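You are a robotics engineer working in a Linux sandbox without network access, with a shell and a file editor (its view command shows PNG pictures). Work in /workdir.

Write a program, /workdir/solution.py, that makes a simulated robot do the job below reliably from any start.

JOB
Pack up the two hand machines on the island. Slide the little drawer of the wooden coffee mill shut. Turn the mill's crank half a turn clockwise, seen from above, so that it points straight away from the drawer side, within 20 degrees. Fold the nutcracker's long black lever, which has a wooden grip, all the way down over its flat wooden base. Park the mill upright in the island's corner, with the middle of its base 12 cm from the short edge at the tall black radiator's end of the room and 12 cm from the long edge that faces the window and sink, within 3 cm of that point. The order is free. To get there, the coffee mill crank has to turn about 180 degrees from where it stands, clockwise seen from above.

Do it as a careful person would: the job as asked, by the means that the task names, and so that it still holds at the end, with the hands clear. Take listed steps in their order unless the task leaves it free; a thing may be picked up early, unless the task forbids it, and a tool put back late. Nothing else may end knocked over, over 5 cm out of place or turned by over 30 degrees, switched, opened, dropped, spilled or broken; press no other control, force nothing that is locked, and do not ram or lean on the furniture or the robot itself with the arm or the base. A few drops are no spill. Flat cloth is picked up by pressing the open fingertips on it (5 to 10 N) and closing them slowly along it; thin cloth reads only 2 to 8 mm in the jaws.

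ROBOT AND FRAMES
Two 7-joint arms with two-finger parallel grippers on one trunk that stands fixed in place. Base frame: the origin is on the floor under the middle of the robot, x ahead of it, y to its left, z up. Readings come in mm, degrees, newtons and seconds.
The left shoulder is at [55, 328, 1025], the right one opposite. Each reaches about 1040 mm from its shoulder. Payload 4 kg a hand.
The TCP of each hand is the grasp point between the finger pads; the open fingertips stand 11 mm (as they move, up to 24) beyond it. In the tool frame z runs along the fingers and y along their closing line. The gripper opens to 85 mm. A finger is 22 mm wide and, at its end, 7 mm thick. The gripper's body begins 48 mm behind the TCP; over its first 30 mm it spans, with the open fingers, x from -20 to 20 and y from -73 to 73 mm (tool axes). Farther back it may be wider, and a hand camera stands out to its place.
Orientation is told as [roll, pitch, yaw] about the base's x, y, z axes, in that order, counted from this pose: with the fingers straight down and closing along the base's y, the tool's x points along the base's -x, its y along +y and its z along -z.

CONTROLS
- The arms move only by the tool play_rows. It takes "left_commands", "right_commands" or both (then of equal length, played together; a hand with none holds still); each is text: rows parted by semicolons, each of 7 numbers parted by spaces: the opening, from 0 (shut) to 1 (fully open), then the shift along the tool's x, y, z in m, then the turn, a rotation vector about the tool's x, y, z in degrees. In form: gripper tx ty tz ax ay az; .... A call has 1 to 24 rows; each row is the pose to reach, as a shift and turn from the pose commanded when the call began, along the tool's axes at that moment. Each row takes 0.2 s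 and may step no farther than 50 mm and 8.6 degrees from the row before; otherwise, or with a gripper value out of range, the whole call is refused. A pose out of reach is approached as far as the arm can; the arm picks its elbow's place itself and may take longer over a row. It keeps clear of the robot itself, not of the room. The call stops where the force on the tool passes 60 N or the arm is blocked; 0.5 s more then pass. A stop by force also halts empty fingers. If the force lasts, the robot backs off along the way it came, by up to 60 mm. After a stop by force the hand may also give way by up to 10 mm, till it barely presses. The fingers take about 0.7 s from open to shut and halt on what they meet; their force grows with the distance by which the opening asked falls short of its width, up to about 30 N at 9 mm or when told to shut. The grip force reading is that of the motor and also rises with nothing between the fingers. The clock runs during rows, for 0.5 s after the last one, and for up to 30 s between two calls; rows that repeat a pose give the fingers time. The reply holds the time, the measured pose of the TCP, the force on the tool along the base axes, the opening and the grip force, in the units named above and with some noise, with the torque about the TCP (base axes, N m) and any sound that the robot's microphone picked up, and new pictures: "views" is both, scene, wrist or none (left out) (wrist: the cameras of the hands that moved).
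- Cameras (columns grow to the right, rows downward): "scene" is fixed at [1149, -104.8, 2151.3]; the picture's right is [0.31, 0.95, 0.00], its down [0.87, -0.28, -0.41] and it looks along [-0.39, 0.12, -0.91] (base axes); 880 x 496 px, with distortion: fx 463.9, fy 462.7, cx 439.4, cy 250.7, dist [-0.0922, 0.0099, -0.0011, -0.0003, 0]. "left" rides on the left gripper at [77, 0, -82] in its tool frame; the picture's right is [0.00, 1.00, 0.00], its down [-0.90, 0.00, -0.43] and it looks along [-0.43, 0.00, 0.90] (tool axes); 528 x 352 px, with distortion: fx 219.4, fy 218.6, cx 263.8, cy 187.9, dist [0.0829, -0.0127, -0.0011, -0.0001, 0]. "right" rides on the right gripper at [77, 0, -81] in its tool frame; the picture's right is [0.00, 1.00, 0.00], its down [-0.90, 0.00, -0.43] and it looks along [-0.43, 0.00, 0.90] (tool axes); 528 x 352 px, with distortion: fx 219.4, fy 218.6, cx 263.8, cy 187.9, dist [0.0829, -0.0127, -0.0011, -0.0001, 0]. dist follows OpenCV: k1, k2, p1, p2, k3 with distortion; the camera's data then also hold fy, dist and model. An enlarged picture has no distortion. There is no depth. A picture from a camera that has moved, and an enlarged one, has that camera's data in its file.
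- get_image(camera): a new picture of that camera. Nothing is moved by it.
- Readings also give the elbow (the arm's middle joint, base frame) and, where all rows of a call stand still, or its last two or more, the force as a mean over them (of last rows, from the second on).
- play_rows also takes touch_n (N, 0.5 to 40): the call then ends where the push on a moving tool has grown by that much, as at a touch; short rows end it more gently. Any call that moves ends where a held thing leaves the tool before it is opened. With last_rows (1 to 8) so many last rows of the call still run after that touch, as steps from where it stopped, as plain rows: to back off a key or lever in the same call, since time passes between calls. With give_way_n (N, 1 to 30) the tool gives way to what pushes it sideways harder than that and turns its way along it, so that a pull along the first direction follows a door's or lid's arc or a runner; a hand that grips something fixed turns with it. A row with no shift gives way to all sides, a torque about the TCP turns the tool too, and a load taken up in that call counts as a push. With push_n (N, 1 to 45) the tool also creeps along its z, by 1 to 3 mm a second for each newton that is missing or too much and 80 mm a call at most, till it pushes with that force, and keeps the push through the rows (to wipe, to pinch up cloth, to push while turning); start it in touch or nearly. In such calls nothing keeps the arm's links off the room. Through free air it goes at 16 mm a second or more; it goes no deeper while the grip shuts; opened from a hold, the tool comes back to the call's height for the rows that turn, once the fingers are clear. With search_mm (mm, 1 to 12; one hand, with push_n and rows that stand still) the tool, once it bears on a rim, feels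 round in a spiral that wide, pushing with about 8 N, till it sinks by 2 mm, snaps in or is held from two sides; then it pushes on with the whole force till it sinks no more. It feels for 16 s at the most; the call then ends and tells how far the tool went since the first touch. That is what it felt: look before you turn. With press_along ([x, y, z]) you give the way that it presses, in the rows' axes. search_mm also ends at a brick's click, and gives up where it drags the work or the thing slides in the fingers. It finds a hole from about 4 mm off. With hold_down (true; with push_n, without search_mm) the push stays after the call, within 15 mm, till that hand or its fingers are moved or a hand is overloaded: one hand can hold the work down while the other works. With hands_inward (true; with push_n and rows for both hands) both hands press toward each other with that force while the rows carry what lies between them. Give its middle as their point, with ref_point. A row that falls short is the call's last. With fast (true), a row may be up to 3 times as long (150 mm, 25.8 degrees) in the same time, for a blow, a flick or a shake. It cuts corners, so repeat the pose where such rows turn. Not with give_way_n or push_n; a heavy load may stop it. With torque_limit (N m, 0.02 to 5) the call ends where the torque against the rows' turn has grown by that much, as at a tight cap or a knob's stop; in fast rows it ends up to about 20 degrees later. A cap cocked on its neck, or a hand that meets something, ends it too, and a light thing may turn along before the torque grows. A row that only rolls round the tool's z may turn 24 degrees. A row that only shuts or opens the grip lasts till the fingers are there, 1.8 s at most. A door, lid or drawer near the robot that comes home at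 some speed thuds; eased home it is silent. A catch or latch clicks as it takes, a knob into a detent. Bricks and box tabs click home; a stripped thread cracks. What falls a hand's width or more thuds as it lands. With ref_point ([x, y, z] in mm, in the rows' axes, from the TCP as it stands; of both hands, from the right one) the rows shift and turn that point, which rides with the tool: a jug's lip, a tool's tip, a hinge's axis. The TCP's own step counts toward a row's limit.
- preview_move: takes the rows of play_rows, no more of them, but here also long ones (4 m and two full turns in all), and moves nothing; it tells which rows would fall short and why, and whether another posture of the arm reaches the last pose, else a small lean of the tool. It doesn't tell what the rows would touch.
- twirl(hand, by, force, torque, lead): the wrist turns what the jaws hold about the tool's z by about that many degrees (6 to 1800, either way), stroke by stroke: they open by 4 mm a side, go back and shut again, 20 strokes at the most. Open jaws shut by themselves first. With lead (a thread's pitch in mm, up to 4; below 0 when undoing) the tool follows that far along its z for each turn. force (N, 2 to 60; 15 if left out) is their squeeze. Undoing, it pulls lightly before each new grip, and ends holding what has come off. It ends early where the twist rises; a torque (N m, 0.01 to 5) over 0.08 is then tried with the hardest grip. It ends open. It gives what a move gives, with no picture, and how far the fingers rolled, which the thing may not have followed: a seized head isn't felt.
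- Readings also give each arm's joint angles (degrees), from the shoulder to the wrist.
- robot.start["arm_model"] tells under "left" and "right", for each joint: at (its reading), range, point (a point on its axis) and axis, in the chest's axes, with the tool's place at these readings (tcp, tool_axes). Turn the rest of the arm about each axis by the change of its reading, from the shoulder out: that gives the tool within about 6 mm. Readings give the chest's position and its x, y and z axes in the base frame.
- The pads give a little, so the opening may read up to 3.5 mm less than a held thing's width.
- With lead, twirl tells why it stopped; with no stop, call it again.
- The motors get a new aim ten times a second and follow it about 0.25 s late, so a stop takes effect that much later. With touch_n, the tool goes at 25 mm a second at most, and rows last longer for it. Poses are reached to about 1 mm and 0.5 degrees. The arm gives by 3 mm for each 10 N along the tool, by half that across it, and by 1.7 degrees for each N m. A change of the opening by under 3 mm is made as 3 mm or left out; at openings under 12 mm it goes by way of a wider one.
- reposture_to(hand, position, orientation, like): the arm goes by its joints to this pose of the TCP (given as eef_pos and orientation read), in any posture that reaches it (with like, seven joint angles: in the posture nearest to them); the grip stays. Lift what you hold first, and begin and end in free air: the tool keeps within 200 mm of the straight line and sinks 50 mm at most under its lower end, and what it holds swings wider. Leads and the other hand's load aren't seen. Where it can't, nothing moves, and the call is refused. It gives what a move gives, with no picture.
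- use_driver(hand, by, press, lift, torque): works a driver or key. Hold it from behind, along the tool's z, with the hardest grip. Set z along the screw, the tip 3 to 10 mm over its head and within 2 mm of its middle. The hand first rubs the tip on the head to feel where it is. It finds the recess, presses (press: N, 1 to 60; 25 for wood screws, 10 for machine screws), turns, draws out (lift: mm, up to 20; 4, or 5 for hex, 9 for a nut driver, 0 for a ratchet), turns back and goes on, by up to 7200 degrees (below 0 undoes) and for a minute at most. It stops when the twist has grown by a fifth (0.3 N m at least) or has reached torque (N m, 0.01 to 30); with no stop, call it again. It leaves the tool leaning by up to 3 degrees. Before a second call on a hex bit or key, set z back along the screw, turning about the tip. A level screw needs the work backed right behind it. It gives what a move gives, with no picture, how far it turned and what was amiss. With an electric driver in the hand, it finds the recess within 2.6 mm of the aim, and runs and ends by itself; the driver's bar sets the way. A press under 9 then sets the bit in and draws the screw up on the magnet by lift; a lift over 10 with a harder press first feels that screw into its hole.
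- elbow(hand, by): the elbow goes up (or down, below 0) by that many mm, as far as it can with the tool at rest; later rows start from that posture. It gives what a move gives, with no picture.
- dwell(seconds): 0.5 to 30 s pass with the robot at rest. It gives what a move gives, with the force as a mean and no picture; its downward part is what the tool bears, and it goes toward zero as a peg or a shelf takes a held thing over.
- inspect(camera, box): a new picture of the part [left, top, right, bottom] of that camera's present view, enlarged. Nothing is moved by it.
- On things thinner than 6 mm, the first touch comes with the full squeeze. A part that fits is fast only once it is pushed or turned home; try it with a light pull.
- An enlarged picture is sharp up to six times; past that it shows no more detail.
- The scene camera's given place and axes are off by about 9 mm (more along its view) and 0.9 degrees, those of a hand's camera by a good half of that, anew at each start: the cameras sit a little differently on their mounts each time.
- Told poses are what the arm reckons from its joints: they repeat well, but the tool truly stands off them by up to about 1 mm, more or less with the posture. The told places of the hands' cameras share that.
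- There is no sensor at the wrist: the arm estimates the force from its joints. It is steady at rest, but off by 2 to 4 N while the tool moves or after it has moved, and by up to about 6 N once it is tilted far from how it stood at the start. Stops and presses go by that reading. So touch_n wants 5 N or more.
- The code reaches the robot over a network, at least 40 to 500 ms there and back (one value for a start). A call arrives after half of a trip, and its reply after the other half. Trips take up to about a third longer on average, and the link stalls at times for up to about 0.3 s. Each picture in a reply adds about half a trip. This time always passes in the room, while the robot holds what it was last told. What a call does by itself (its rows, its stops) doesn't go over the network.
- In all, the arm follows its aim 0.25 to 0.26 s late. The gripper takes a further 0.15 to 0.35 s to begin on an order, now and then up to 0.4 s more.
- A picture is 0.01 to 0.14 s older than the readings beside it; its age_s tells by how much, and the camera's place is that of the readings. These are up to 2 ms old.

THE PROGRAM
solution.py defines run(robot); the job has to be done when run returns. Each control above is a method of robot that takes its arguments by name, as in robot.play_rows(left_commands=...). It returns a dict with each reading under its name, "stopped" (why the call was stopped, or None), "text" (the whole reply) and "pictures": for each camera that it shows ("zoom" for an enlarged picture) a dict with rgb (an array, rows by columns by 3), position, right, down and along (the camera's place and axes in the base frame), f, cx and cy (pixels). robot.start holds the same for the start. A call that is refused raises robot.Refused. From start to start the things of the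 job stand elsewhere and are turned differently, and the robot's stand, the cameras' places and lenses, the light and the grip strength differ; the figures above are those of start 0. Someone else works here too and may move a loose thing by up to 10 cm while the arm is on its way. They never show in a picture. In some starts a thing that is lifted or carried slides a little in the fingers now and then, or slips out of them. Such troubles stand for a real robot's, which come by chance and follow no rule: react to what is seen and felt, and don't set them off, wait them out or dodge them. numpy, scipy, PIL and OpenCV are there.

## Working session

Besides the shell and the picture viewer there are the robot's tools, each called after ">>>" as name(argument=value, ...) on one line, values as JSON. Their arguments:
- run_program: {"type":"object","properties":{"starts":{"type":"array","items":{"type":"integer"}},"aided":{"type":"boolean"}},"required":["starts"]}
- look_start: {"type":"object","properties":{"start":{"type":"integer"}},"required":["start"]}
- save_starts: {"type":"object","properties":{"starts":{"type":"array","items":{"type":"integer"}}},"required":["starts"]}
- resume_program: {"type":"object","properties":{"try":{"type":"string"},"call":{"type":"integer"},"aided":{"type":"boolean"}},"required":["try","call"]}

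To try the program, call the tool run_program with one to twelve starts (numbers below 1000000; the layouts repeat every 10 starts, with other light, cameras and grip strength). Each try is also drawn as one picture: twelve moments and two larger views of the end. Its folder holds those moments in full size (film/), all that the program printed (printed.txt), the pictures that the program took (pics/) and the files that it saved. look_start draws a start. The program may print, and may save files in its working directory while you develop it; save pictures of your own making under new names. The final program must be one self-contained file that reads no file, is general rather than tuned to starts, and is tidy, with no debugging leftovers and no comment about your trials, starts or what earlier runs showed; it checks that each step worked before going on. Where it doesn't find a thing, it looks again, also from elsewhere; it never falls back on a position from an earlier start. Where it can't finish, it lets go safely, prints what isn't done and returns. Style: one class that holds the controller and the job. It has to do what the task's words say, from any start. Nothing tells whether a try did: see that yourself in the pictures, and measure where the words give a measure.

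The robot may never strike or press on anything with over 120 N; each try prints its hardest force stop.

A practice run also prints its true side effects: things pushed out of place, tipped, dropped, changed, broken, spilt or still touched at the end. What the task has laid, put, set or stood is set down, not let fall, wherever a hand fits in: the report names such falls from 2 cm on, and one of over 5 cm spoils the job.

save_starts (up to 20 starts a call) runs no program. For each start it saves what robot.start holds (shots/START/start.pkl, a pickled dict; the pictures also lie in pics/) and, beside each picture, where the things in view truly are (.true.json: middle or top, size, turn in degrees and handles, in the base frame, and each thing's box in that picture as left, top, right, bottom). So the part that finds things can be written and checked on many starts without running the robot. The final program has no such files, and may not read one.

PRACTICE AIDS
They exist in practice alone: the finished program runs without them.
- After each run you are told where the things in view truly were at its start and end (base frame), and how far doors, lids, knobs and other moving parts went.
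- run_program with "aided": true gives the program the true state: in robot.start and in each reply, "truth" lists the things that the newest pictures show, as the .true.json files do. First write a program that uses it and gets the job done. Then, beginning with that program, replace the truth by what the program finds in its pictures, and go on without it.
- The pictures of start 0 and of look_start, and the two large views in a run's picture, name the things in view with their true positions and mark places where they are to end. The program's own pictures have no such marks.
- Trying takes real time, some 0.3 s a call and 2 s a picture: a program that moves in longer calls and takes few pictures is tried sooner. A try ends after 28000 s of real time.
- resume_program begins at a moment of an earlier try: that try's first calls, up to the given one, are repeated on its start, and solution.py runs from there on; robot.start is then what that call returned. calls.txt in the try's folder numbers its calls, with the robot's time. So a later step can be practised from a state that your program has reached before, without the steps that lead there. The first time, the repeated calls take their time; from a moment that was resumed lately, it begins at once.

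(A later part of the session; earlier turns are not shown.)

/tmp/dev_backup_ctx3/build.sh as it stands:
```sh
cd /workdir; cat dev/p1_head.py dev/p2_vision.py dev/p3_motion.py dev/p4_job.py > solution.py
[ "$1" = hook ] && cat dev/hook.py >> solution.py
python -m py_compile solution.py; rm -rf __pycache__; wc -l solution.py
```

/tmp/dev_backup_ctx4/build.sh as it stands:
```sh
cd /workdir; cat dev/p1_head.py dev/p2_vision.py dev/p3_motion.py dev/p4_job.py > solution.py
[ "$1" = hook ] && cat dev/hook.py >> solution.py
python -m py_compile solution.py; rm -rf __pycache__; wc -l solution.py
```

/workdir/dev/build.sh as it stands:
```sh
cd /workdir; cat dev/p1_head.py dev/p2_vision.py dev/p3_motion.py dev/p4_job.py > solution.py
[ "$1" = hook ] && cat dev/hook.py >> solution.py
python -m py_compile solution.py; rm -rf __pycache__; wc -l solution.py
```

```bash
cd /workdir; sed -n 1,270p dev/p4_job.py
```

```text
    # ---------------------------------------------------------------- looking

    def photograph(self, camera, thing=None):
        """A new picture; the scene camera enlarges the thing's surroundings."""
        if thing is None or camera != 'scene':
            return self.call('get_image', camera=camera)['pictures'][camera]
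        whole = self.robot.start['pictures']['scene']
        middle = self.point(thing, MIDDLE[thing])
        column, row, _ = self.pixels(whole, middle)
        size = np.array(whole['rgb'].shape[1::-1])
        half = np.minimum(size / size[1] * (EXTENT[thing] + 40) * whole['f'] / np.linalg.norm(middle - whole['position']), size / 2)
        centre = np.clip([column, row], half, size - half)
        return self.call('inspect', camera='scene', box=[int(v) for v in (*(centre - half), *(centre + half))])['pictures']['zoom']

    def in_sight(self, thing, camera):
        """Whether the robot leaves the scene camera a fair view of a thing."""
        whole = self.robot.start['pictures'][camera]
        points = np.vstack([self.point(thing, part.corners.mean(0), part.link) for part in MODELS[thing]])
        return bool(np.mean(self.behind_robot(camera, whole['position'], unit(points - whole['position']))) < 0.6)

    def measure(self, thing, camera):
        """Fits a thing to a new picture, searching round about if it is not where it was."""
        picture = self.photograph(camera, thing)
        fit = self.match(thing, camera, picture, self.state, 0)
        if not fit or fit.share < 0.75:
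            other = self.match(thing, camera, picture, self.state, 130, all_round=True)
            if other and other.merit > (fit.merit + 10 if fit else 15):
                fit = other
        return fit

    def look(self, thing, hand=None):
        """Measures a thing with a hand's camera and the scene camera; the better view has the last word."""
        cameras = [hand] * bool(hand) + ['scene'] * self.in_sight(thing, 'scene')
        fits = [fit for fit in (self.measure(thing, camera) for camera in cameras) if fit]
        for fit in sorted(fits, key=lambda fit: fit.merit):
            self.absorb(thing, fit)
        return [fit.view.camera for fit in fits]

    def viewpoints(self, middle):
        """Postures from which a hand looks at a point, best first; each is rolled well away from the last."""
        tilts, swings, rolls = np.array(list(product((0, 15, 30, 45, 60), range(0, 360, 30), range(0, 360, 30)))).T
        axes = turn(heading(swings), tilts) @ turn(UP, rolls) @ FINGERS_DOWN
        positions = middle - 200 * axes[..., 2]
        positions[:, 2] = np.maximum(positions[:, 2], self.safe_height(axes) + 15)
        for hand in sorted(SIDE, key=lambda hand: np.linalg.norm(middle - self.shoulder[hand])):
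            joints = self.inverse(hand, positions[:, None], axes[:, None])
            fit = np.flatnonzero(self.ease(joints)[:, 0] > 0.4)
            fit = fit[self.clearance(hand, joints[fit, 0], FULL_OPENING, self.state) > 50]
            last = None
            for _ in range(3 if len(fit) else 0):
                now = self.read(hand, 'joint angles')
                cost = tilts[fit] / 30 + np.abs(joints[fit, 0] - now)[:, :6].max(1) / 40 + np.abs(joints[fit, 0, 6] - now[6]) / 400
                if last is not None:
                    cost += 2 * (axes[fit, :, 0] @ axes[last, :, 0])
                last = fit[np.argmin(cost)]
                yield hand, joints[last, 0]

    def visit(self, hand, joints):
        """Takes one hand to a posture, with its fingers open and the other arm at rest."""
        self.park(*set(SIDE) - {hand})
        if self.opening[hand] < FULL_OPENING:
            self.grip(hand, FULL_OPENING)
        return self.travel(hand, joints)

    def recognise(self, camera, picture, things):
        """Searches a whole picture for each of these things; gives those that it does not show."""
        missing = []
        for thing in things:
            if thing == 'island':
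                fit = self.find_island(camera, picture)
            else:
                fit = 'island' in self.known and self.spot_anywhere(thing, camera, picture)
            if fit:
                self.absorb(thing, fit)
            else:
                missing.append(thing)
        return missing

    def find(self, things):
        """Looks for things all over again: with the arms out of the way, then from above with a hand."""
        for hand in SIDE:
            self.park(hand)
        things = self.recognise('scene', self.photograph('scene'), things)
        for lean, swing, hand in product((5, 22), (25, -20), SIDE):
            if things and self.visit(hand, np.array([swing, lean, 0, 35, 0, 110 - lean, 0], float)):
                things = self.recognise(hand, self.photograph(hand), things)
        if things:
            raise LookupError('cannot find the ' + ' or the '.join(things))

    def survey(self):
        """Finds everything, then views the mill from two sides, which brings out the cameras' errors."""
        missing = self.recognise('scene', self.robot.start['pictures']['scene'], ['island', 'mill', 'nutcracker'])
        for hand in SIDE:
            self.park(hand)
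        missing += [thing for thing in ('mill', 'nutcracker') if thing not in missing and not self.look(thing)]
        if missing:
            self.find(missing)
        views = 0
        for hand, joints in self.viewpoints(self.point('mill', MIDDLE['mill'])):
            views += self.visit(hand, joints) and hand in self.look('mill', hand)
            if views == 2:
                break

    # ---------------------------------------------------------------- planning

    def way_to(self, hand, position, axes, opening, state, link):
        """Poses from a safe height, by a stand-off along the fingers, to a pose at a link."""
        stand_off = position - STAND_OFF * axes[:, 2]
        inward = unit((self.shoulder[hand] - position) * [1, 1, 0])
        for (back, pull), dip in product(((100, 0), (50, 0), (70, 70), (20, 60), (20, 130), (20, 200)), (30, 0, 60)):
            dips = np.outer(np.linspace(dip, -dip * 4 / 6, 11).clip(0), np.cross(UP, axes[:, 2]))
            attitudes = Rotation.from_rotvec(dips, degrees=True).as_matrix() @ axes
            entry = stand_off - back * axes[:, 2] + pull * inward
            entry[2] = max(entry[2], self.safe_height(attitudes[0]))
            way = np.vstack([np.linspace(entry, stand_off, 7), np.linspace(stand_off, position, 5)[1:]])
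            joints = self.inverse(hand, way, attitudes)
            if (self.ease(joints).min() > 0
                    and self.clearance(hand, joints[6:], opening, state, {link} & {HOPPER}).min() > 6
                    and self.clearance(hand, joints[:1], FULL_OPENING, state)[0] > 25
                    and self.clearance(hand, joints[1:6], opening, state).min() > 6):
                return way, attitudes
        return None

    def vet(self, name, hand, thing, opening, width, draft, state):
        """Makes a plan of a drafted motion, if the arm can get to it, through it and away."""
        positions, axes, after = draft(state)
        link = name[0]
        if after is None:
            return None
        joints = self.inverse(hand, positions, axes)
        if self.setbacks[name] >= 2 or self.clearance(hand, joints, width, state, [thing if link == HOPPER else link]).min() < 6:
            return None
        way_in = self.way_to(hand, positions[0], axes[0], opening, state, link)
        way_out = way_in and self.way_to(hand, positions[-1], axes[-1], opening, after, link)
        if not way_out:
            return None
        whole = [np.concatenate([a, b, c[::-1]]) for a, b, c in zip(way_in, (positions, axes), way_out)]
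        joints = self.inverse(hand, *whole)
        if self.ease(joints).min() <= 0:
            return None
        return SimpleNamespace(name=name, link=link, hand=hand, thing=thing, opening=opening, width=width, whole=whole,
                               positions=positions, axes=axes, after=after, posture=joints[0],
                               approach=[poses[:7] for poses in way_in],
                               again=lambda: self.vet(name, hand, thing, opening, width, draft, self.state))

    def ease_along(self, hand, positions, axes, gap):
        """Like ease, for paths of poses, and below 0 too where the hand would graze the island's top."""
        above = positions[..., 2] - self.hang(axes, gap) - self.state[SLOTS['top']]
        return np.minimum(self.ease(self.inverse(hand, positions, axes)), (above - 8) / 15)

    def plan_stroke(self, link, goal, state):
        """A stroke of the crank or the lever toward a setting; the hand turns with the handle."""
        handle = HANDLES[link]
        spins, leans = np.array(list(product(range(0, 360, 15), range(-handle.lean, handle.lean + 1, 10)))).T
        end_on = np.column_stack([np.cross(ACROSS, -handle.axis), ACROSS, -handle.axis])
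        grasps = turn(handle.axis, spins) @ turn(ACROSS, leans) @ end_on

        def sweep(state, end, grasp):
            start = state[handle.index]
            settings = np.linspace(start, end, int(abs(end - start) / (6 if link == CRANK else 4)) + 2)
            frames = [self.frames(handle.thing, self.altered(state, handle.index, s))[link] for s in settings]
            positions = np.array([origin + axes @ handle.place for axes, origin in frames])
            return positions, np.array([axes for axes, _ in frames]) @ grasp, self.altered(state, handle.index, end)

        options, way = [], goal - state[handle.index]
        positions, axes, _ = sweep(state, goal, grasps[:, None])
        steps = len(positions) - 1
        for hand in SIDE:
            ease = np.minimum.accumulate(self.ease_along(hand, positions, axes, handle.width), 1)
            for count in {steps, *range(steps - 3, 2, -3)}:
                sags = link == LEVER and 0 < abs(way) * (1 - count / steps) < 20
                worth = (3 * count / steps + (count == steps) - sags + 1.5 * ease[:, count]
                         - 0.3 * np.abs(np.sin(np.radians(spins))) - 0.5 * axes[:, 0, 2, 2] - 0.5 * axes[:, count, 2, 2])
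                options += [(worth[k], hand, k, count) for k in np.flatnonzero(ease[:, count] > 0.1)]
        for play, (_, hand, k, count) in product((26, 14), sorted(options, reverse=True)[:400]):
            end = goal - way * (1 - count / steps)
            plan = self.vet((link, hand, k), hand, handle.thing, handle.width + play, handle.width,
                            lambda state, end=end, k=k: sweep(state, end, grasps[k]), state)
            if plan:
                return plan
        return None

    def plan_push(self, state):
        """A push of the shut fingertips on the drawer's knob, a little past home, and back."""
        swings, sideways, outward, flips = np.array(list(product(
            (0, -20, 20), range(-60, 61, 15), (0, 8, 17, 30, 45, 60, 70), (1, -1)))).T
        attitudes = turn(UP, swings) @ turn(AHEAD, sideways) @ turn(ACROSS, outward) @ turn(UP, 90 - 90 * flips) @ FINGERS_DOWN
        tips = FINGERTIP * np.column_stack([-flips, flips, np.ones_like(flips)])
        places = DRAWER_KNOB - apply(attitudes, tips) + 6 * unit(attitudes[..., 2] * [0, 1, 1])

        def sweep(state, place, attitude):
            axes, origin = self.frames('mill', state)[BODY]
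            openings = np.append(np.linspace(state[DRAWER_AT] + 20, -6, 5), 20)
            positions = origin + (place + np.outer(openings, AHEAD)) @ axes.T
            return positions, axes @ attitude + np.zeros((6, 1, 1)), self.altered(state, DRAWER_AT, 0)

        positions, axes, _ = sweep(state, places[:, None], attitudes[:, None])
        habit = np.abs(swings) / 50 + np.abs(sideways) / 70 + np.abs(outward - 17) / 90
        options = [(ease - habit[k], hand, k) for hand in SIDE
                   for k, ease in enumerate(self.ease_along(hand, positions, axes, 0).min(1)) if ease > 0.1]
        for _, hand, k in sorted(options, reverse=True)[:200]:
            plan = self.vet((DRAWER, hand, k), hand, 'mill', 0, 0,
                            lambda state, k=k: sweep(state, places[k], attitudes[k]), state)
            if plan:
                return plan
        return None

    @staticmethod
    def neck_pose(places, bearings):
        """The hand's pose round the hopper's neck, with the fingers pointing along a bearing."""
        axes = turn(UP, bearings)
        return places + axes @ NECK, axes @ NECK_GRASP

    def mill_track(self, state, via, spot, change):
        """Places and turns of the mill, straight to a via point and on from there while it turns."""
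        start = self.point('mill', (0, 0, 0), state=state)
        via = start + via
        first = np.linspace(start, via, int(np.linalg.norm(via - start) / 25) + 1)
        second = np.linspace(via, spot, int(max(np.linalg.norm(spot - via) / 25, abs(change) / 7)) + 2)
        return np.vstack([first, second]), np.append(np.zeros(len(first)), np.linspace(0, change, len(second)))

    def track_is_free(self, state, places, changes, slack=0):
        """Whether the mill stays over the island and off the nutcracker and the hob."""
        edge = np.linspace(-65, 65, 7)
        rim = [(a, b, 10) for a in edge for b in edge if 65 in (abs(a), abs(b))]
        rim += [(x, y, 25) for x in np.linspace(62, 62 + state[DRAWER_AT], 3) for y in (-42, -15, 15, 42)]
        rim += [(92 + state[DRAWER_AT], y, 25) for y in (-12, 12)]
        rim += [(*(92 * heading(-state[CRANK_AT]))[:2], 200)]
        points = places[:, None] + np.array(rim) @ np.swapaxes(turn(UP, state[SLOTS['mill']][2] + changes), -1, -2)
        axes, origin = self.frames('island', state)[BODY]
        room = np.minimum(self.gaps(points, state, ['mill', 'island']), distance(OBSTACLES['island'][1], (points - origin) @ axes)).min(1)
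        wanted = np.minimum(30, room[0] - 1.5 + np.linalg.norm(places - places[0], axis=1) / 8)
        inland = self.inland(places)
        return np.all(room > wanted - slack) and inland.min() > min(90, inland[0] - 2) - slack

    def plan_carry(self, state, spots, suits):
        """A way to carry the mill by its hopper to one of the spots, turned so that the outcome suits."""
        start, before = self.point('mill', (0, 0, 0), state=state), state[SLOTS['mill']][2]
        bearings = np.arange(0, 360, 15)
        options = []
        for hand in SIDE:
            first, *lasts = (self.ease_along(hand, *self.neck_pose(place, bearings[:, None]), NECK_WIDTH)[:, 0]
                             for place in (start, *spots))
            joints = self.inverse(hand, *self.neck_pose(start, bearings[:, None]))[:, 0]
            clear = self.clearance(hand, joints, FULL_OPENING, state, [HOPPER]) > 6
            for number, last in enumerate(lasts):
                reach = np.linalg.norm((np.array([start, spots[number]]) - self.shoulder[hand])[:, :2], axis=1).max()
                for a, b in product(np.flatnonzero(clear & (first > 0.1)), np.flatnonzero(last > 0.1)):
                    change = wrap(bearings[b] - bearings[a])
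                    worth = (first[a] + last[b] + min(first[a], last[b])) / 3 - abs(change) / 300 - reach / 600 - number / 8
                    options.append((worth, hand, bearings[a], number, change))

        def outcome(state, number, change):
            return self.altered(state, slice(SLOTS['mill'].start, CRANK_AT), (*spots[number][:2], before + change))

        @cache
        def free_vias(number, change):
            middle = (spots[number] - start) / 2
            vias = [0 * middle, middle, *(middle + reach * heading(angle) for reach in (120, 260) for angle in range(0, 360, 45)),
                    *(reach * heading(angle) for reach in (70, 160) for angle in range(0, 360, 45))]
            vias.sort(key=lambda via: round(np.linalg.norm(via) + np.linalg.norm(2 * middle - via)))
            free = (via for via in vias if self.track_is_free(state, *self.mill_track(state, via, spots[number], change)))
            return list(islice(free, 3))

        def sweep(state, bearing, via, number, change):
            places, changes = self.mill_track(state, via, spots[number], change)
            free = self.track_is_free(state, places, changes, slack=5)
            return *self.neck_pose(places, bearing + changes), outcome(state, number, change) if free else None
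```

```bash
cd /workdir; sed -n 271,510p dev/p4_job.py; cat dev/hook.py
```

```text
        @cache
        def has_way(hand, bearing, number=None):
            place, there = (start, state) if number is None else (spots[number], self.altered(state, SLOTS['mill'].start, -5000))
            return self.way_to(hand, *self.neck_pose(place, bearing), FULL_OPENING, there, HOPPER) is not None

        unsuitable = set()
        for _, hand, bearing, number, change in sorted(options, reverse=True):
            if (number, change) in unsuitable or not (has_way(hand, bearing) and has_way(hand, (bearing + change) % 360, number)):
                continue
            for via in free_vias(number, change):
                plan = self.vet((HOPPER, hand, bearing), hand, 'mill', FULL_OPENING, NECK_WIDTH,
                                lambda state, way=(bearing, via, number, change): sweep(state, *way), state)
                if plan:
                    if suits(plan.after):
                        return plan
                    unsuitable.add((number, change))
                    break
        return None

    def left_to_do(self, state):
        off = np.linalg.norm(self.point('mill', (0, 0, 0), state=state) - self.point('island', PARKING_SPOT))
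        left = [link for link, handle in HANDLES.items() if abs(state[handle.index] - handle.goal) > handle.leeway]
        return left + [DRAWER] * (state[DRAWER_AT] > 2.5).item() + [HOPPER] * (off > 18).item()

    def plan_chores(self, state, strokes=3):
        """Plans that turn the crank and shut the drawer where the mill stands, or None."""
        plans = []
        while CRANK in self.left_to_do(state):
            plan = len(plans) < strokes and self.plan_stroke(CRANK, HANDLES[CRANK].goal + 3, state)
            if not plan:
                return None
            plans, state = plans + [plan], plan.after
        if DRAWER in self.left_to_do(state):
            plans.append(self.plan_push(state))
        return plans if all(plans) else None

    def staging_spots(self, state):
        """Free places on the island that are handy for an arm, nearest to the mill's way first."""
        start, goal = self.point('mill', (0, 0, 0), state=state), self.point('island', PARKING_SPOT)
        spots = self.point('island', [(u, v, 0) for u in range(120, 620, 80) for v in range(-120, -820, -85)])
        spots = np.vstack([start, spots[self.gaps(spots + 10 * UP, state, ['mill', 'island']) > 150]])
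        reach = np.min([np.linalg.norm((spots - shoulder)[:, :2], axis=1) for shoulder in self.shoulder.values()], 0)
        cost = np.linalg.norm(spots - start, axis=1) + np.linalg.norm(spots - goal, axis=1) + 4 * np.abs(reach - 450).clip(70)
        return spots[np.argsort(cost)[:5]]

    def plan_mill(self, state):
        """The next step with the mill. Crank and drawer are seen to where the arms reach them well."""
        goal = self.point('island', [PARKING_SPOT])

        def workable(state):
            return self.plan_chores(state) is not None

        def can_finish(state):
            chores = self.plan_chores(state)
            return chores is not None and self.plan_carry(chores[-1].after if chores else state, goal, workable) is not None

        def carry(state):
            return (self.plan_carry(state, goal, lambda state: self.plan_chores(state, 1) is not None)
                    or self.plan_carry(state, self.staging_spots(state), can_finish))

        chores = self.plan_chores(state)
        if HOPPER not in self.left_to_do(state) and chores is not None:
            return chores[0] if chores else None
        plan = self.plan_carry(state, goal, lambda state: self.plan_chores(state, 1) is not None)
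        if not plan and chores and can_finish(state):
            plan = chores[0]
        plan = plan or self.plan_carry(state, goal, workable) or self.plan_carry(state, self.staging_spots(state), can_finish)
        now = state[CRANK_AT]
        detours = sorted(range(-75, 256, 15), key=lambda angle: abs(angle - now) + 4 * max(now - angle, angle - 180, 0))
        for angle in detours:
            if not plan and abs(angle - now) > 10 and carry(self.altered(state, CRANK_AT, angle)):
                plan = self.plan_stroke(CRANK, angle + np.sign(angle - now) * 10, state)
        return plan or (chores[0] if chores else None)

    def next_plan(self):
        left = self.left_to_do(self.state)
        plan = self.plan_stroke(LEVER, HANDLES[LEVER].goal, self.state) if LEVER in left else None
        return plan or (self.plan_mill(self.state) if set(left) - {LEVER} else None)

    # ---------------------------------------------------------------- doing

    def close_in(self, plan):
        """Brings the hand to a plan's first pose, looking on the way; gives the plan as last corrected."""
        hand = plan.hand
        if not self.visit(hand, plan.posture):
            return self.give_up(plan)
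        plan = self.update(plan, 30)
        if not plan:
            return None
        self.grip(hand, plan.opening)
        if not self.reachable(hand, *plan.whole):
            return self.give_up(plan)
        if not self.follow(hand, *plan.approach, guard=12):
            return None
        self.settle(hand)
        plan = self.update(plan, 12)
        if plan and not self.follow(hand, [plan.approach[0][-1], plan.positions[0]], plan.axes[0], guard=12):
            return self.give_up(plan)
        return plan

    def update(self, plan, leeway):
        """Looks again; gives the plan as it now has to be, if the thing is about where it was."""
        self.look(*{'mill', 'nutcracker'} - {plan.thing})
        newer = self.look(plan.thing, plan.hand) and plan.again()
        return newer if newer and np.linalg.norm(newer.positions[0] - plan.positions[0]) < leeway else None

    def give_up(self, plan):
        self.setbacks[plan.name] += 2

    def take_hold(self, plan):
        return abs(self.grip(plan.hand, 0) - plan.width) < 4.5 or self.give_up(plan)

    def progress(self, plan):
        """Which of a plan's poses the hand is nearest to."""
        position, axes = self.pose(plan.hand)
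        return int(np.argmin(np.linalg.norm(plan.positions - position, axis=1) + 50 * np.linalg.norm(plan.axes - axes, axis=(1, 2))))

    def swing(self, plan):
        """Turns the crank or the lever by its handle; the lever is eased onto its stop."""
        hand, link = plan.hand, plan.link
        index = HANDLES[link].index
        if not self.take_hold(plan):
            return
        settings = np.linspace(self.state[index], plan.after[index], len(plan.positions))
        landing = link == LEVER and settings[-1] < 1
        count = len(settings) - landing
        arrived = self.follow(hand, plan.positions[:count], plan.axes[:count], guard=14)
        if arrived and landing:
            axes, pivot = self.frames('nutcracker', self.state)[LEVER]
            beyond = turn(axes[:, 1], 3.0)
            self.follow(hand, [plan.positions[-1], pivot + beyond @ (plan.positions[-1] - pivot)],
                        [plan.axes[-1], beyond @ plan.axes[-1]], step=2.0, guard=9)
        self.state[index] = settings[self.progress(plan)]
        self.loosen(plan.thing, [3, 3, 1.5, 5, 0.5] if link == CRANK else [4, 4, 1.5, 1.5])

    def push(self, plan):
        """Slides the drawer in and eases it home."""
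        hand, home = plan.hand, plan.positions[-2]
        if self.follow(hand, [home + 18 * unit(plan.positions[0] - home)], plan.axes[0], guard=15):
            self.follow(hand, [home], plan.axes[0], step=0.8, guard=15)
        outward = unit(plan.positions[0] - home)
        self.state[DRAWER_AT] = np.clip((self.pose(hand)[0] - home) @ outward - 6, 0, self.state[DRAWER_AT])
        self.loosen('mill', [3, 3, 1.5, 1, 3])
        self.follow(hand, [self.aim[hand][0] + 26 * outward], plan.axes[0])

    def lower(self, hand, height):
        """Sinks the hand until it is down at a height and rid of its load; a loaded arm lags behind its aim."""
        for _ in range(4):
            excess = self.pose(hand)[0][2] - height
            if excess > 1.5 or self.read(hand, 'wrist_force')[2] < -12:
                self.follow(hand, [self.aim[hand][0] - max(excess, 4) * UP], self.aim[hand][1], step=2.0)

    def carry(self, plan):
        """Carries the mill just over the top, or skims it where the arm is too far out to lift it."""
        hand, height = plan.hand, plan.positions[0][2]
        if not self.take_hold(plan):
            return
        reach = np.linalg.norm((plan.positions - self.shoulder[hand])[:, :2], axis=1)
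        positions = plan.positions + np.outer(np.interp(reach, (680, 820), (LIFT, 3)), UP)
        self.follow(hand, positions[:1], plan.axes[0], step=4.0)
        self.follow(hand, positions, plan.axes, guard=22)
        self.lower(hand, height)
        position, axes = self.pose(hand)
        self.grip(hand, FULL_OPENING)
        self.lower(hand, height)
        change = Rotation.from_matrix(axes @ plan.axes[0].T).as_rotvec(degrees=True)[2]
        place = position + turn(UP, change) @ (self.point('mill', (0, 0, 0)) - plan.positions[0])
        self.state[SLOTS['mill']][:3] = *place[:2], self.state[SLOTS['mill']][2] + change
        self.loosen('mill', [5, 5, 4, 4, 2])

    def withdraw(self, plan):
        """Lets go, and backs the hand out along its fingers and up to a safe height."""
        hand, opening = plan.hand, max(plan.opening, self.opening[plan.hand])
        if opening != self.opening[hand]:
            self.grip(hand, opening)
        self.settle(hand)
        position, axes = self.aim[hand]
        room = self.clearance(hand, self.read(hand, 'joint angles')[None], FULL_OPENING, self.state)[0]
        if position[2] < self.safe_height(axes) - 5 or room < 20:
            way = self.way_to(hand, position, axes, opening, self.state, plan.link)
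            stand_off = position - STAND_OFF * axes[:, 2]
            self.follow(hand, [stand_off], axes, guard=15)
            if way:
                self.follow(hand, *(poses[5::-1] for poses in way))
            else:
                self.follow(hand, [np.maximum(stand_off, [-np.inf, -np.inf, self.safe_height(axes)])], axes)
        self.grip(hand, FULL_OPENING)
        self.settle(hand)

    def perform(self, plan):
        """Does one planned step and measures what came of it."""
        action = {CRANK: self.swing, LEVER: self.swing, DRAWER: self.push, HOPPER: self.carry}[plan.link]
        try:
            ready = self.close_in(plan)
            if ready:
                action(ready)
            else:
                self.setbacks[plan.name] += 1
        except self.robot.Refused:
            self.give_up(plan)
        finally:
            self.withdraw(plan)
        if not self.look(plan.thing, plan.hand):
            self.find([plan.thing])

    def step_back_and_check(self):
        """Clears the hands away and measures both machines once more."""
        for hand in SIDE:
            self.park(hand)
        lost = [thing for thing in ('mill', 'nutcracker') if not self.look(thing)]
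        if lost:
            self.find(lost)

    def work(self):
        self.survey()
        for _ in range(30):
            plan = self.next_plan()
            if not plan:
                self.step_back_and_check()
                self.setbacks.clear()
                plan = self.next_plan()
            if not plan:
                break
            self.perform(plan)

    def run(self):
        try:
            self.work()
        except (LookupError, ValueError, self.robot.Refused) as trouble:
            print('Stopped:', trouble)
        for hand in SIDE:
            self.park(hand)
        names = {LEVER: 'fold the lever', CRANK: 'turn the crank', DRAWER: 'shut the drawer', HOPPER: 'park the mill'}
        left = self.left_to_do(self.state) if len(self.known) == len(MODELS) else names
        print('Not done: ' + ', '.join(names[step] for step in left) if left else 'Both machines are packed up.')


def run(robot):
    PackUp(robot).run()


# ======== dev hook
import pickle, time, traceback
np.set_printoptions(precision=1,suppress=True,linewidth=200)
def truth_state(T,s):
    T={x['name']:x for x in T}; s=s.copy(); s[19:]=np.nan
    m=T.get('coffee mill')
    if m: s[19:22]=*m['centre'][:2],m['yaw']-90
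    if 'coffee mill crank' in T: s[22]=T['coffee mill crank']['now']-90
    if 'coffee mill drawer' in T: s[23]=T['coffee mill drawer']['now']
    l=T.get('nutcracker lever')
    if l: s[24:28]=*l['pivot'][:2],np.degrees(np.arctan2(l['axis'][1],l['axis'][0]))+90,l['now']
    i=T.get('island far end')
    if i: s[28:31]=*(np.array(i['top'])+turn(UP,i['yaw']-90)@[-356.8,459.1,0])[:2],i['yaw']-90
    return s
class Dev(PackUp):
    def __init__(s,robot):
        s.f=open('log.txt','w'); s.shots=[]; s.T=np.full(31,np.nan); s.brief=[]; s.tilt=0; super().__init__(robot); s.note(robot.start); s.T0=s.T.copy()
    def note(s,r):
        if r.get('truth'):
            t=truth_state(r['truth'],s.state); s.T=np.where(np.isnan(t),s.T,t)
            for x in r['truth']:
                if x['name']=='coffee mill': s.tilt=max(s.tilt,x['tilt']); s.mz=(x['tilt'],x['foot_top_z'][0])
    def log(s,*a): print('%.0f'%s.reading['time_s'],*a,file=s.f,flush=True)
    def err(s,th):
        d=s.state-s.T; d[[21,22,26,30]]=wrap(d[[21,22,26,30]]); return d[SLOTS[th]]
    def call(s,c,**k):
        try: r=super().call(c,**k)
        except s.robot.Refused as e: s.log('REFUSED',c,str(e)[:300]); s.brief.append('REF'); raise
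        before=s.T.copy(); s.note(r)
        if c in('play_rows','reposture_to'):
            h=k.get('hand') or ('left' if 'left_commands' in k else 'right')
            s.log('  ',c[:4],h[0],s.read(h,'eef_pos'),'F',s.read(h,'wrist_force'),'g',s.read(h,'finger_gap'),'q',s.read(h,'joint angles').round().astype(int),'T',s.T[19:28],getattr(s,'mz',''),r['stopped'] or '',r.get('heard') or '',[l for l in r['text'].split('\n') if 'reach' in l] or '')
            if r['stopped']: s.brief.append('!')
            if r.get('heard'): s.brief.append(str(r['heard']))
        return r
    def reachable(s,h,p,a):
        ok=super().reachable(h,p,a)
        if not ok:
            k=np.unique(np.linspace(0,len(p)-1,24).round().astype(int)); s.log('PREVIEW',s.robot.preview_move(**s.rows(h,zip(p[k],a[k])))['text'][:600]); s.brief.append('PREV')
        return ok
    def look(s,th,hand=None):
        s.fits=[]; b=s.state.copy(); ok=super().look(th,hand); d=(s.state-b)[SLOTS[th]]; s.log(' look',th,ok,s.fits,'step',d,'err',s.err(th),'sd',np.sqrt(np.diag(s.covariance))[SLOTS[th]])
        if np.linalg.norm(d[:2])>20: s.brief.append('MOVED%.0f'%np.linalg.norm(d[:2]))
        return ok
    def match(s,th,cam,pic,st,reach,all_round=False):
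        if reach==0: s.shots.append((th,cam,pic,st.copy(),s.covariance.copy(),{k:v for k,v in s.reading.items() if k not in('pictures','text')},s.T.copy()))
        f=super().match(th,cam,pic,st,reach,all_round); getattr(s,'fits',[]).append(f and '%s%.2f/%d'%(cam[0],f.share,f.count)); return f
    def find(s,th): s.log('FIND',th); s.brief.append('FIND'); super().find(th)
    def perform(s,p):
        s.log('PLAN',p.name,p.after[19:28],'from',s.state[19:28],'posture',p.posture); s.brief.append(p.name[0][:2]+p.hand[0].upper()); super().perform(p)
    def close_in(s,p):
        r=super().close_in(p); s.log('close_in',bool(r),'err',s.err(p.thing))
        s.brief.append('(%.0f)'%np.linalg.norm(s.err(p.thing)[:2]) if r else 'x'); return r
def run(robot):
    J=Dev(robot); t=time.process_time()
    try: J.run()
    except Exception: traceback.print_exc(file=J.f); print(traceback.format_exc()[-700:])
    T=J.T; goal=np.array([*T[28:30],0])+turn(UP,T[30])@[117,-119,0]
    print(' '.join(J.brief)); print('off %.0f crank %.0f drawer %.1f lever %.1f nut moved %.0f tilt %d cpu %.0f'%(np.linalg.norm(T[19:21]-goal[:2]),T[22],T[23],T[27],np.linalg.norm(T[24:26]-J.T0[24:26]),J.tilt,time.process_time()-t))
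    pickle.dump(J.shots,open('shots.pkl','wb'))
```

```bash
cd /workdir; cp -r dev /tmp/dev_backup_ctx5; sh dev/build.sh; awk 'length>120{print FILENAME":"FNR": "length}' dev/p[1-4]*.py | wc -l;  awk 'length>120{print FILENAME":"FNR": "$0}' dev/p[1-4]*.py; python -m pyflakes solution.py; python -m pycodestyle --max-line-length=120 solution.py | head; cat dev/ed.py; python --version
```

```text
1322 solution.py
26
dev/p1_head.py:63:     return solid(link, shade, corners, axis=axis, middle=np.array(origin, float), profile=np.array(profile, float), floor=floor)
dev/p2_vision.py:205:                     scores.append(np.sum(self.silhouette(view, thing, trial, 2)[..., :2] * votes[..., :2]) - habit * change)
dev/p2_vision.py:283:         return steps[peak] + 0.5 * np.clip((after - before) / np.maximum(2 * (2 * at - before - after), 1e-6), -1, 1), at
dev/p2_vision.py:290:         hold = np.concatenate([np.full(len(own), 12.0), np.sqrt(np.diag(self.covariance)[lens]) + [1, 1, 1, 0.1, 0.1, 0.1]])
dev/p2_vision.py:317:                                pull=slopes.T @ (weights * misfit), share=agrees.mean(), count=agrees.sum(), merit=np.sum(agrees - 0.6),
dev/p2_vision.py:345:         wobble = np.diag(np.square([0.7, 0.7, 0.7 + 0.004 * fit.view.range] + [0.04 if fit.view.camera == 'scene' else 0.2] * 3))
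dev/p2_vision.py:386:             beyond_top, beyond_hob = (np.max(np.abs(local - p.middle)[..., :2] - p.half[:2], -1) for p in MODELS['island'])
dev/p2_vision.py:405:                 fit = self.fit(self.make_view(camera, picture, middle, EXTENT['island'], 2.5, plumb=True), 'island', fit.state)
dev/p3_motion.py:59:         room = np.minimum(joints - [-110, -32, -175, 17, -150, -112, -168], [110, 110, 175, 136, 150, 112, 168] - joints)
dev/p3_motion.py:113:             nearest[near] = np.min([distance(part, local[part.link]) for part in OBSTACLES[thing] if part.link not in spare], 0)\
dev/p4_job.py:12:         half = np.minimum(size / size[1] * (EXTENT[thing] + 40) * whole['f'] / np.linalg.norm(middle - whole['position']), size / 2)
dev/p4_job.py:14:         return self.call('inspect', camera='scene', box=[int(v) for v in (*(centre - half), *(centre + half))])['pictures']['zoom']
dev/p4_job.py:53:                 cost = tilts[fit] / 30 + np.abs(joints[fit, 0] - now)[:, :6].max(1) / 40 + np.abs(joints[fit, 0, 6] - now[6]) / 400
dev/p4_job.py:132:         if self.setbacks[name] >= 2 or self.clearance(hand, joints, width, state, [thing if link == HOPPER else link]).min() < 6:
dev/p4_job.py:174:                          - 0.3 * np.abs(np.sin(np.radians(spins))) - 0.5 * axes[:, 0, 2, 2] - 0.5 * axes[:, count, 2, 2])
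dev/p4_job.py:188:         attitudes = turn(UP, swings) @ turn(AHEAD, sideways) @ turn(ACROSS, outward) @ turn(UP, 90 - 90 * flips) @ FINGERS_DOWN
dev/p4_job.py:232:         room = np.minimum(self.gaps(points, state, ['mill', 'island']), distance(OBSTACLES['island'][1], (points - origin) @ axes)).min(1)
dev/p4_job.py:251:                     worth = (first[a] + last[b] + min(first[a], last[b])) / 3 - abs(change) / 300 - reach / 600 - number / 8
dev/p4_job.py:260:             vias = [0 * middle, middle, *(middle + reach * heading(angle) for reach in (120, 260) for angle in range(0, 360, 45)),
dev/p4_job.py:263:             free = (via for via in vias if self.track_is_free(state, *self.mill_track(state, via, spots[number], change)))
dev/p4_job.py:273:             place, there = (start, state) if number is None else (spots[number], self.altered(state, SLOTS['mill'].start, -5000))
dev/p4_job.py:278:             if (number, change) in unsuitable or not (has_way(hand, bearing) and has_way(hand, (bearing + change) % 360, number)):
dev/p4_job.py:313:         cost = np.linalg.norm(spots - start, axis=1) + np.linalg.norm(spots - goal, axis=1) + 4 * np.abs(reach - 450).clip(70)
dev/p4_job.py:325:             return chores is not None and self.plan_carry(chores[-1].after if chores else state, goal, workable) is not None
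dev/p4_job.py:337:         plan = plan or self.plan_carry(state, goal, workable) or self.plan_carry(state, self.staging_spots(state), can_finish)
dev/p4_job.py:386:         return int(np.argmin(np.linalg.norm(plan.positions - position, axis=1) + 50 * np.linalg.norm(plan.axes - axes, axis=(1, 2))))
def sub(fn,a,b,n=1):
    s=open(fn).read(); assert s.count(a)>=1,(fn,a); assert n==0 or s.count(a)==n,(fn,a,s.count(a)); open(fn,'w').write(s.replace(a,b))
def between(fn,a,b,new):
    s=open(fn).read(); i=s.index(a); j=s.index(b,i); open(fn,'w').write(s[:i]+new+s[j:])
H,V,M,J=['/workdir/dev/%s.py'%n for n in('p1_head','p2_vision','p3_motion','p4_job')]
Python 3.13.15
python3.13: No module named pyflakes
python3.13: No module named pycodestyle
```

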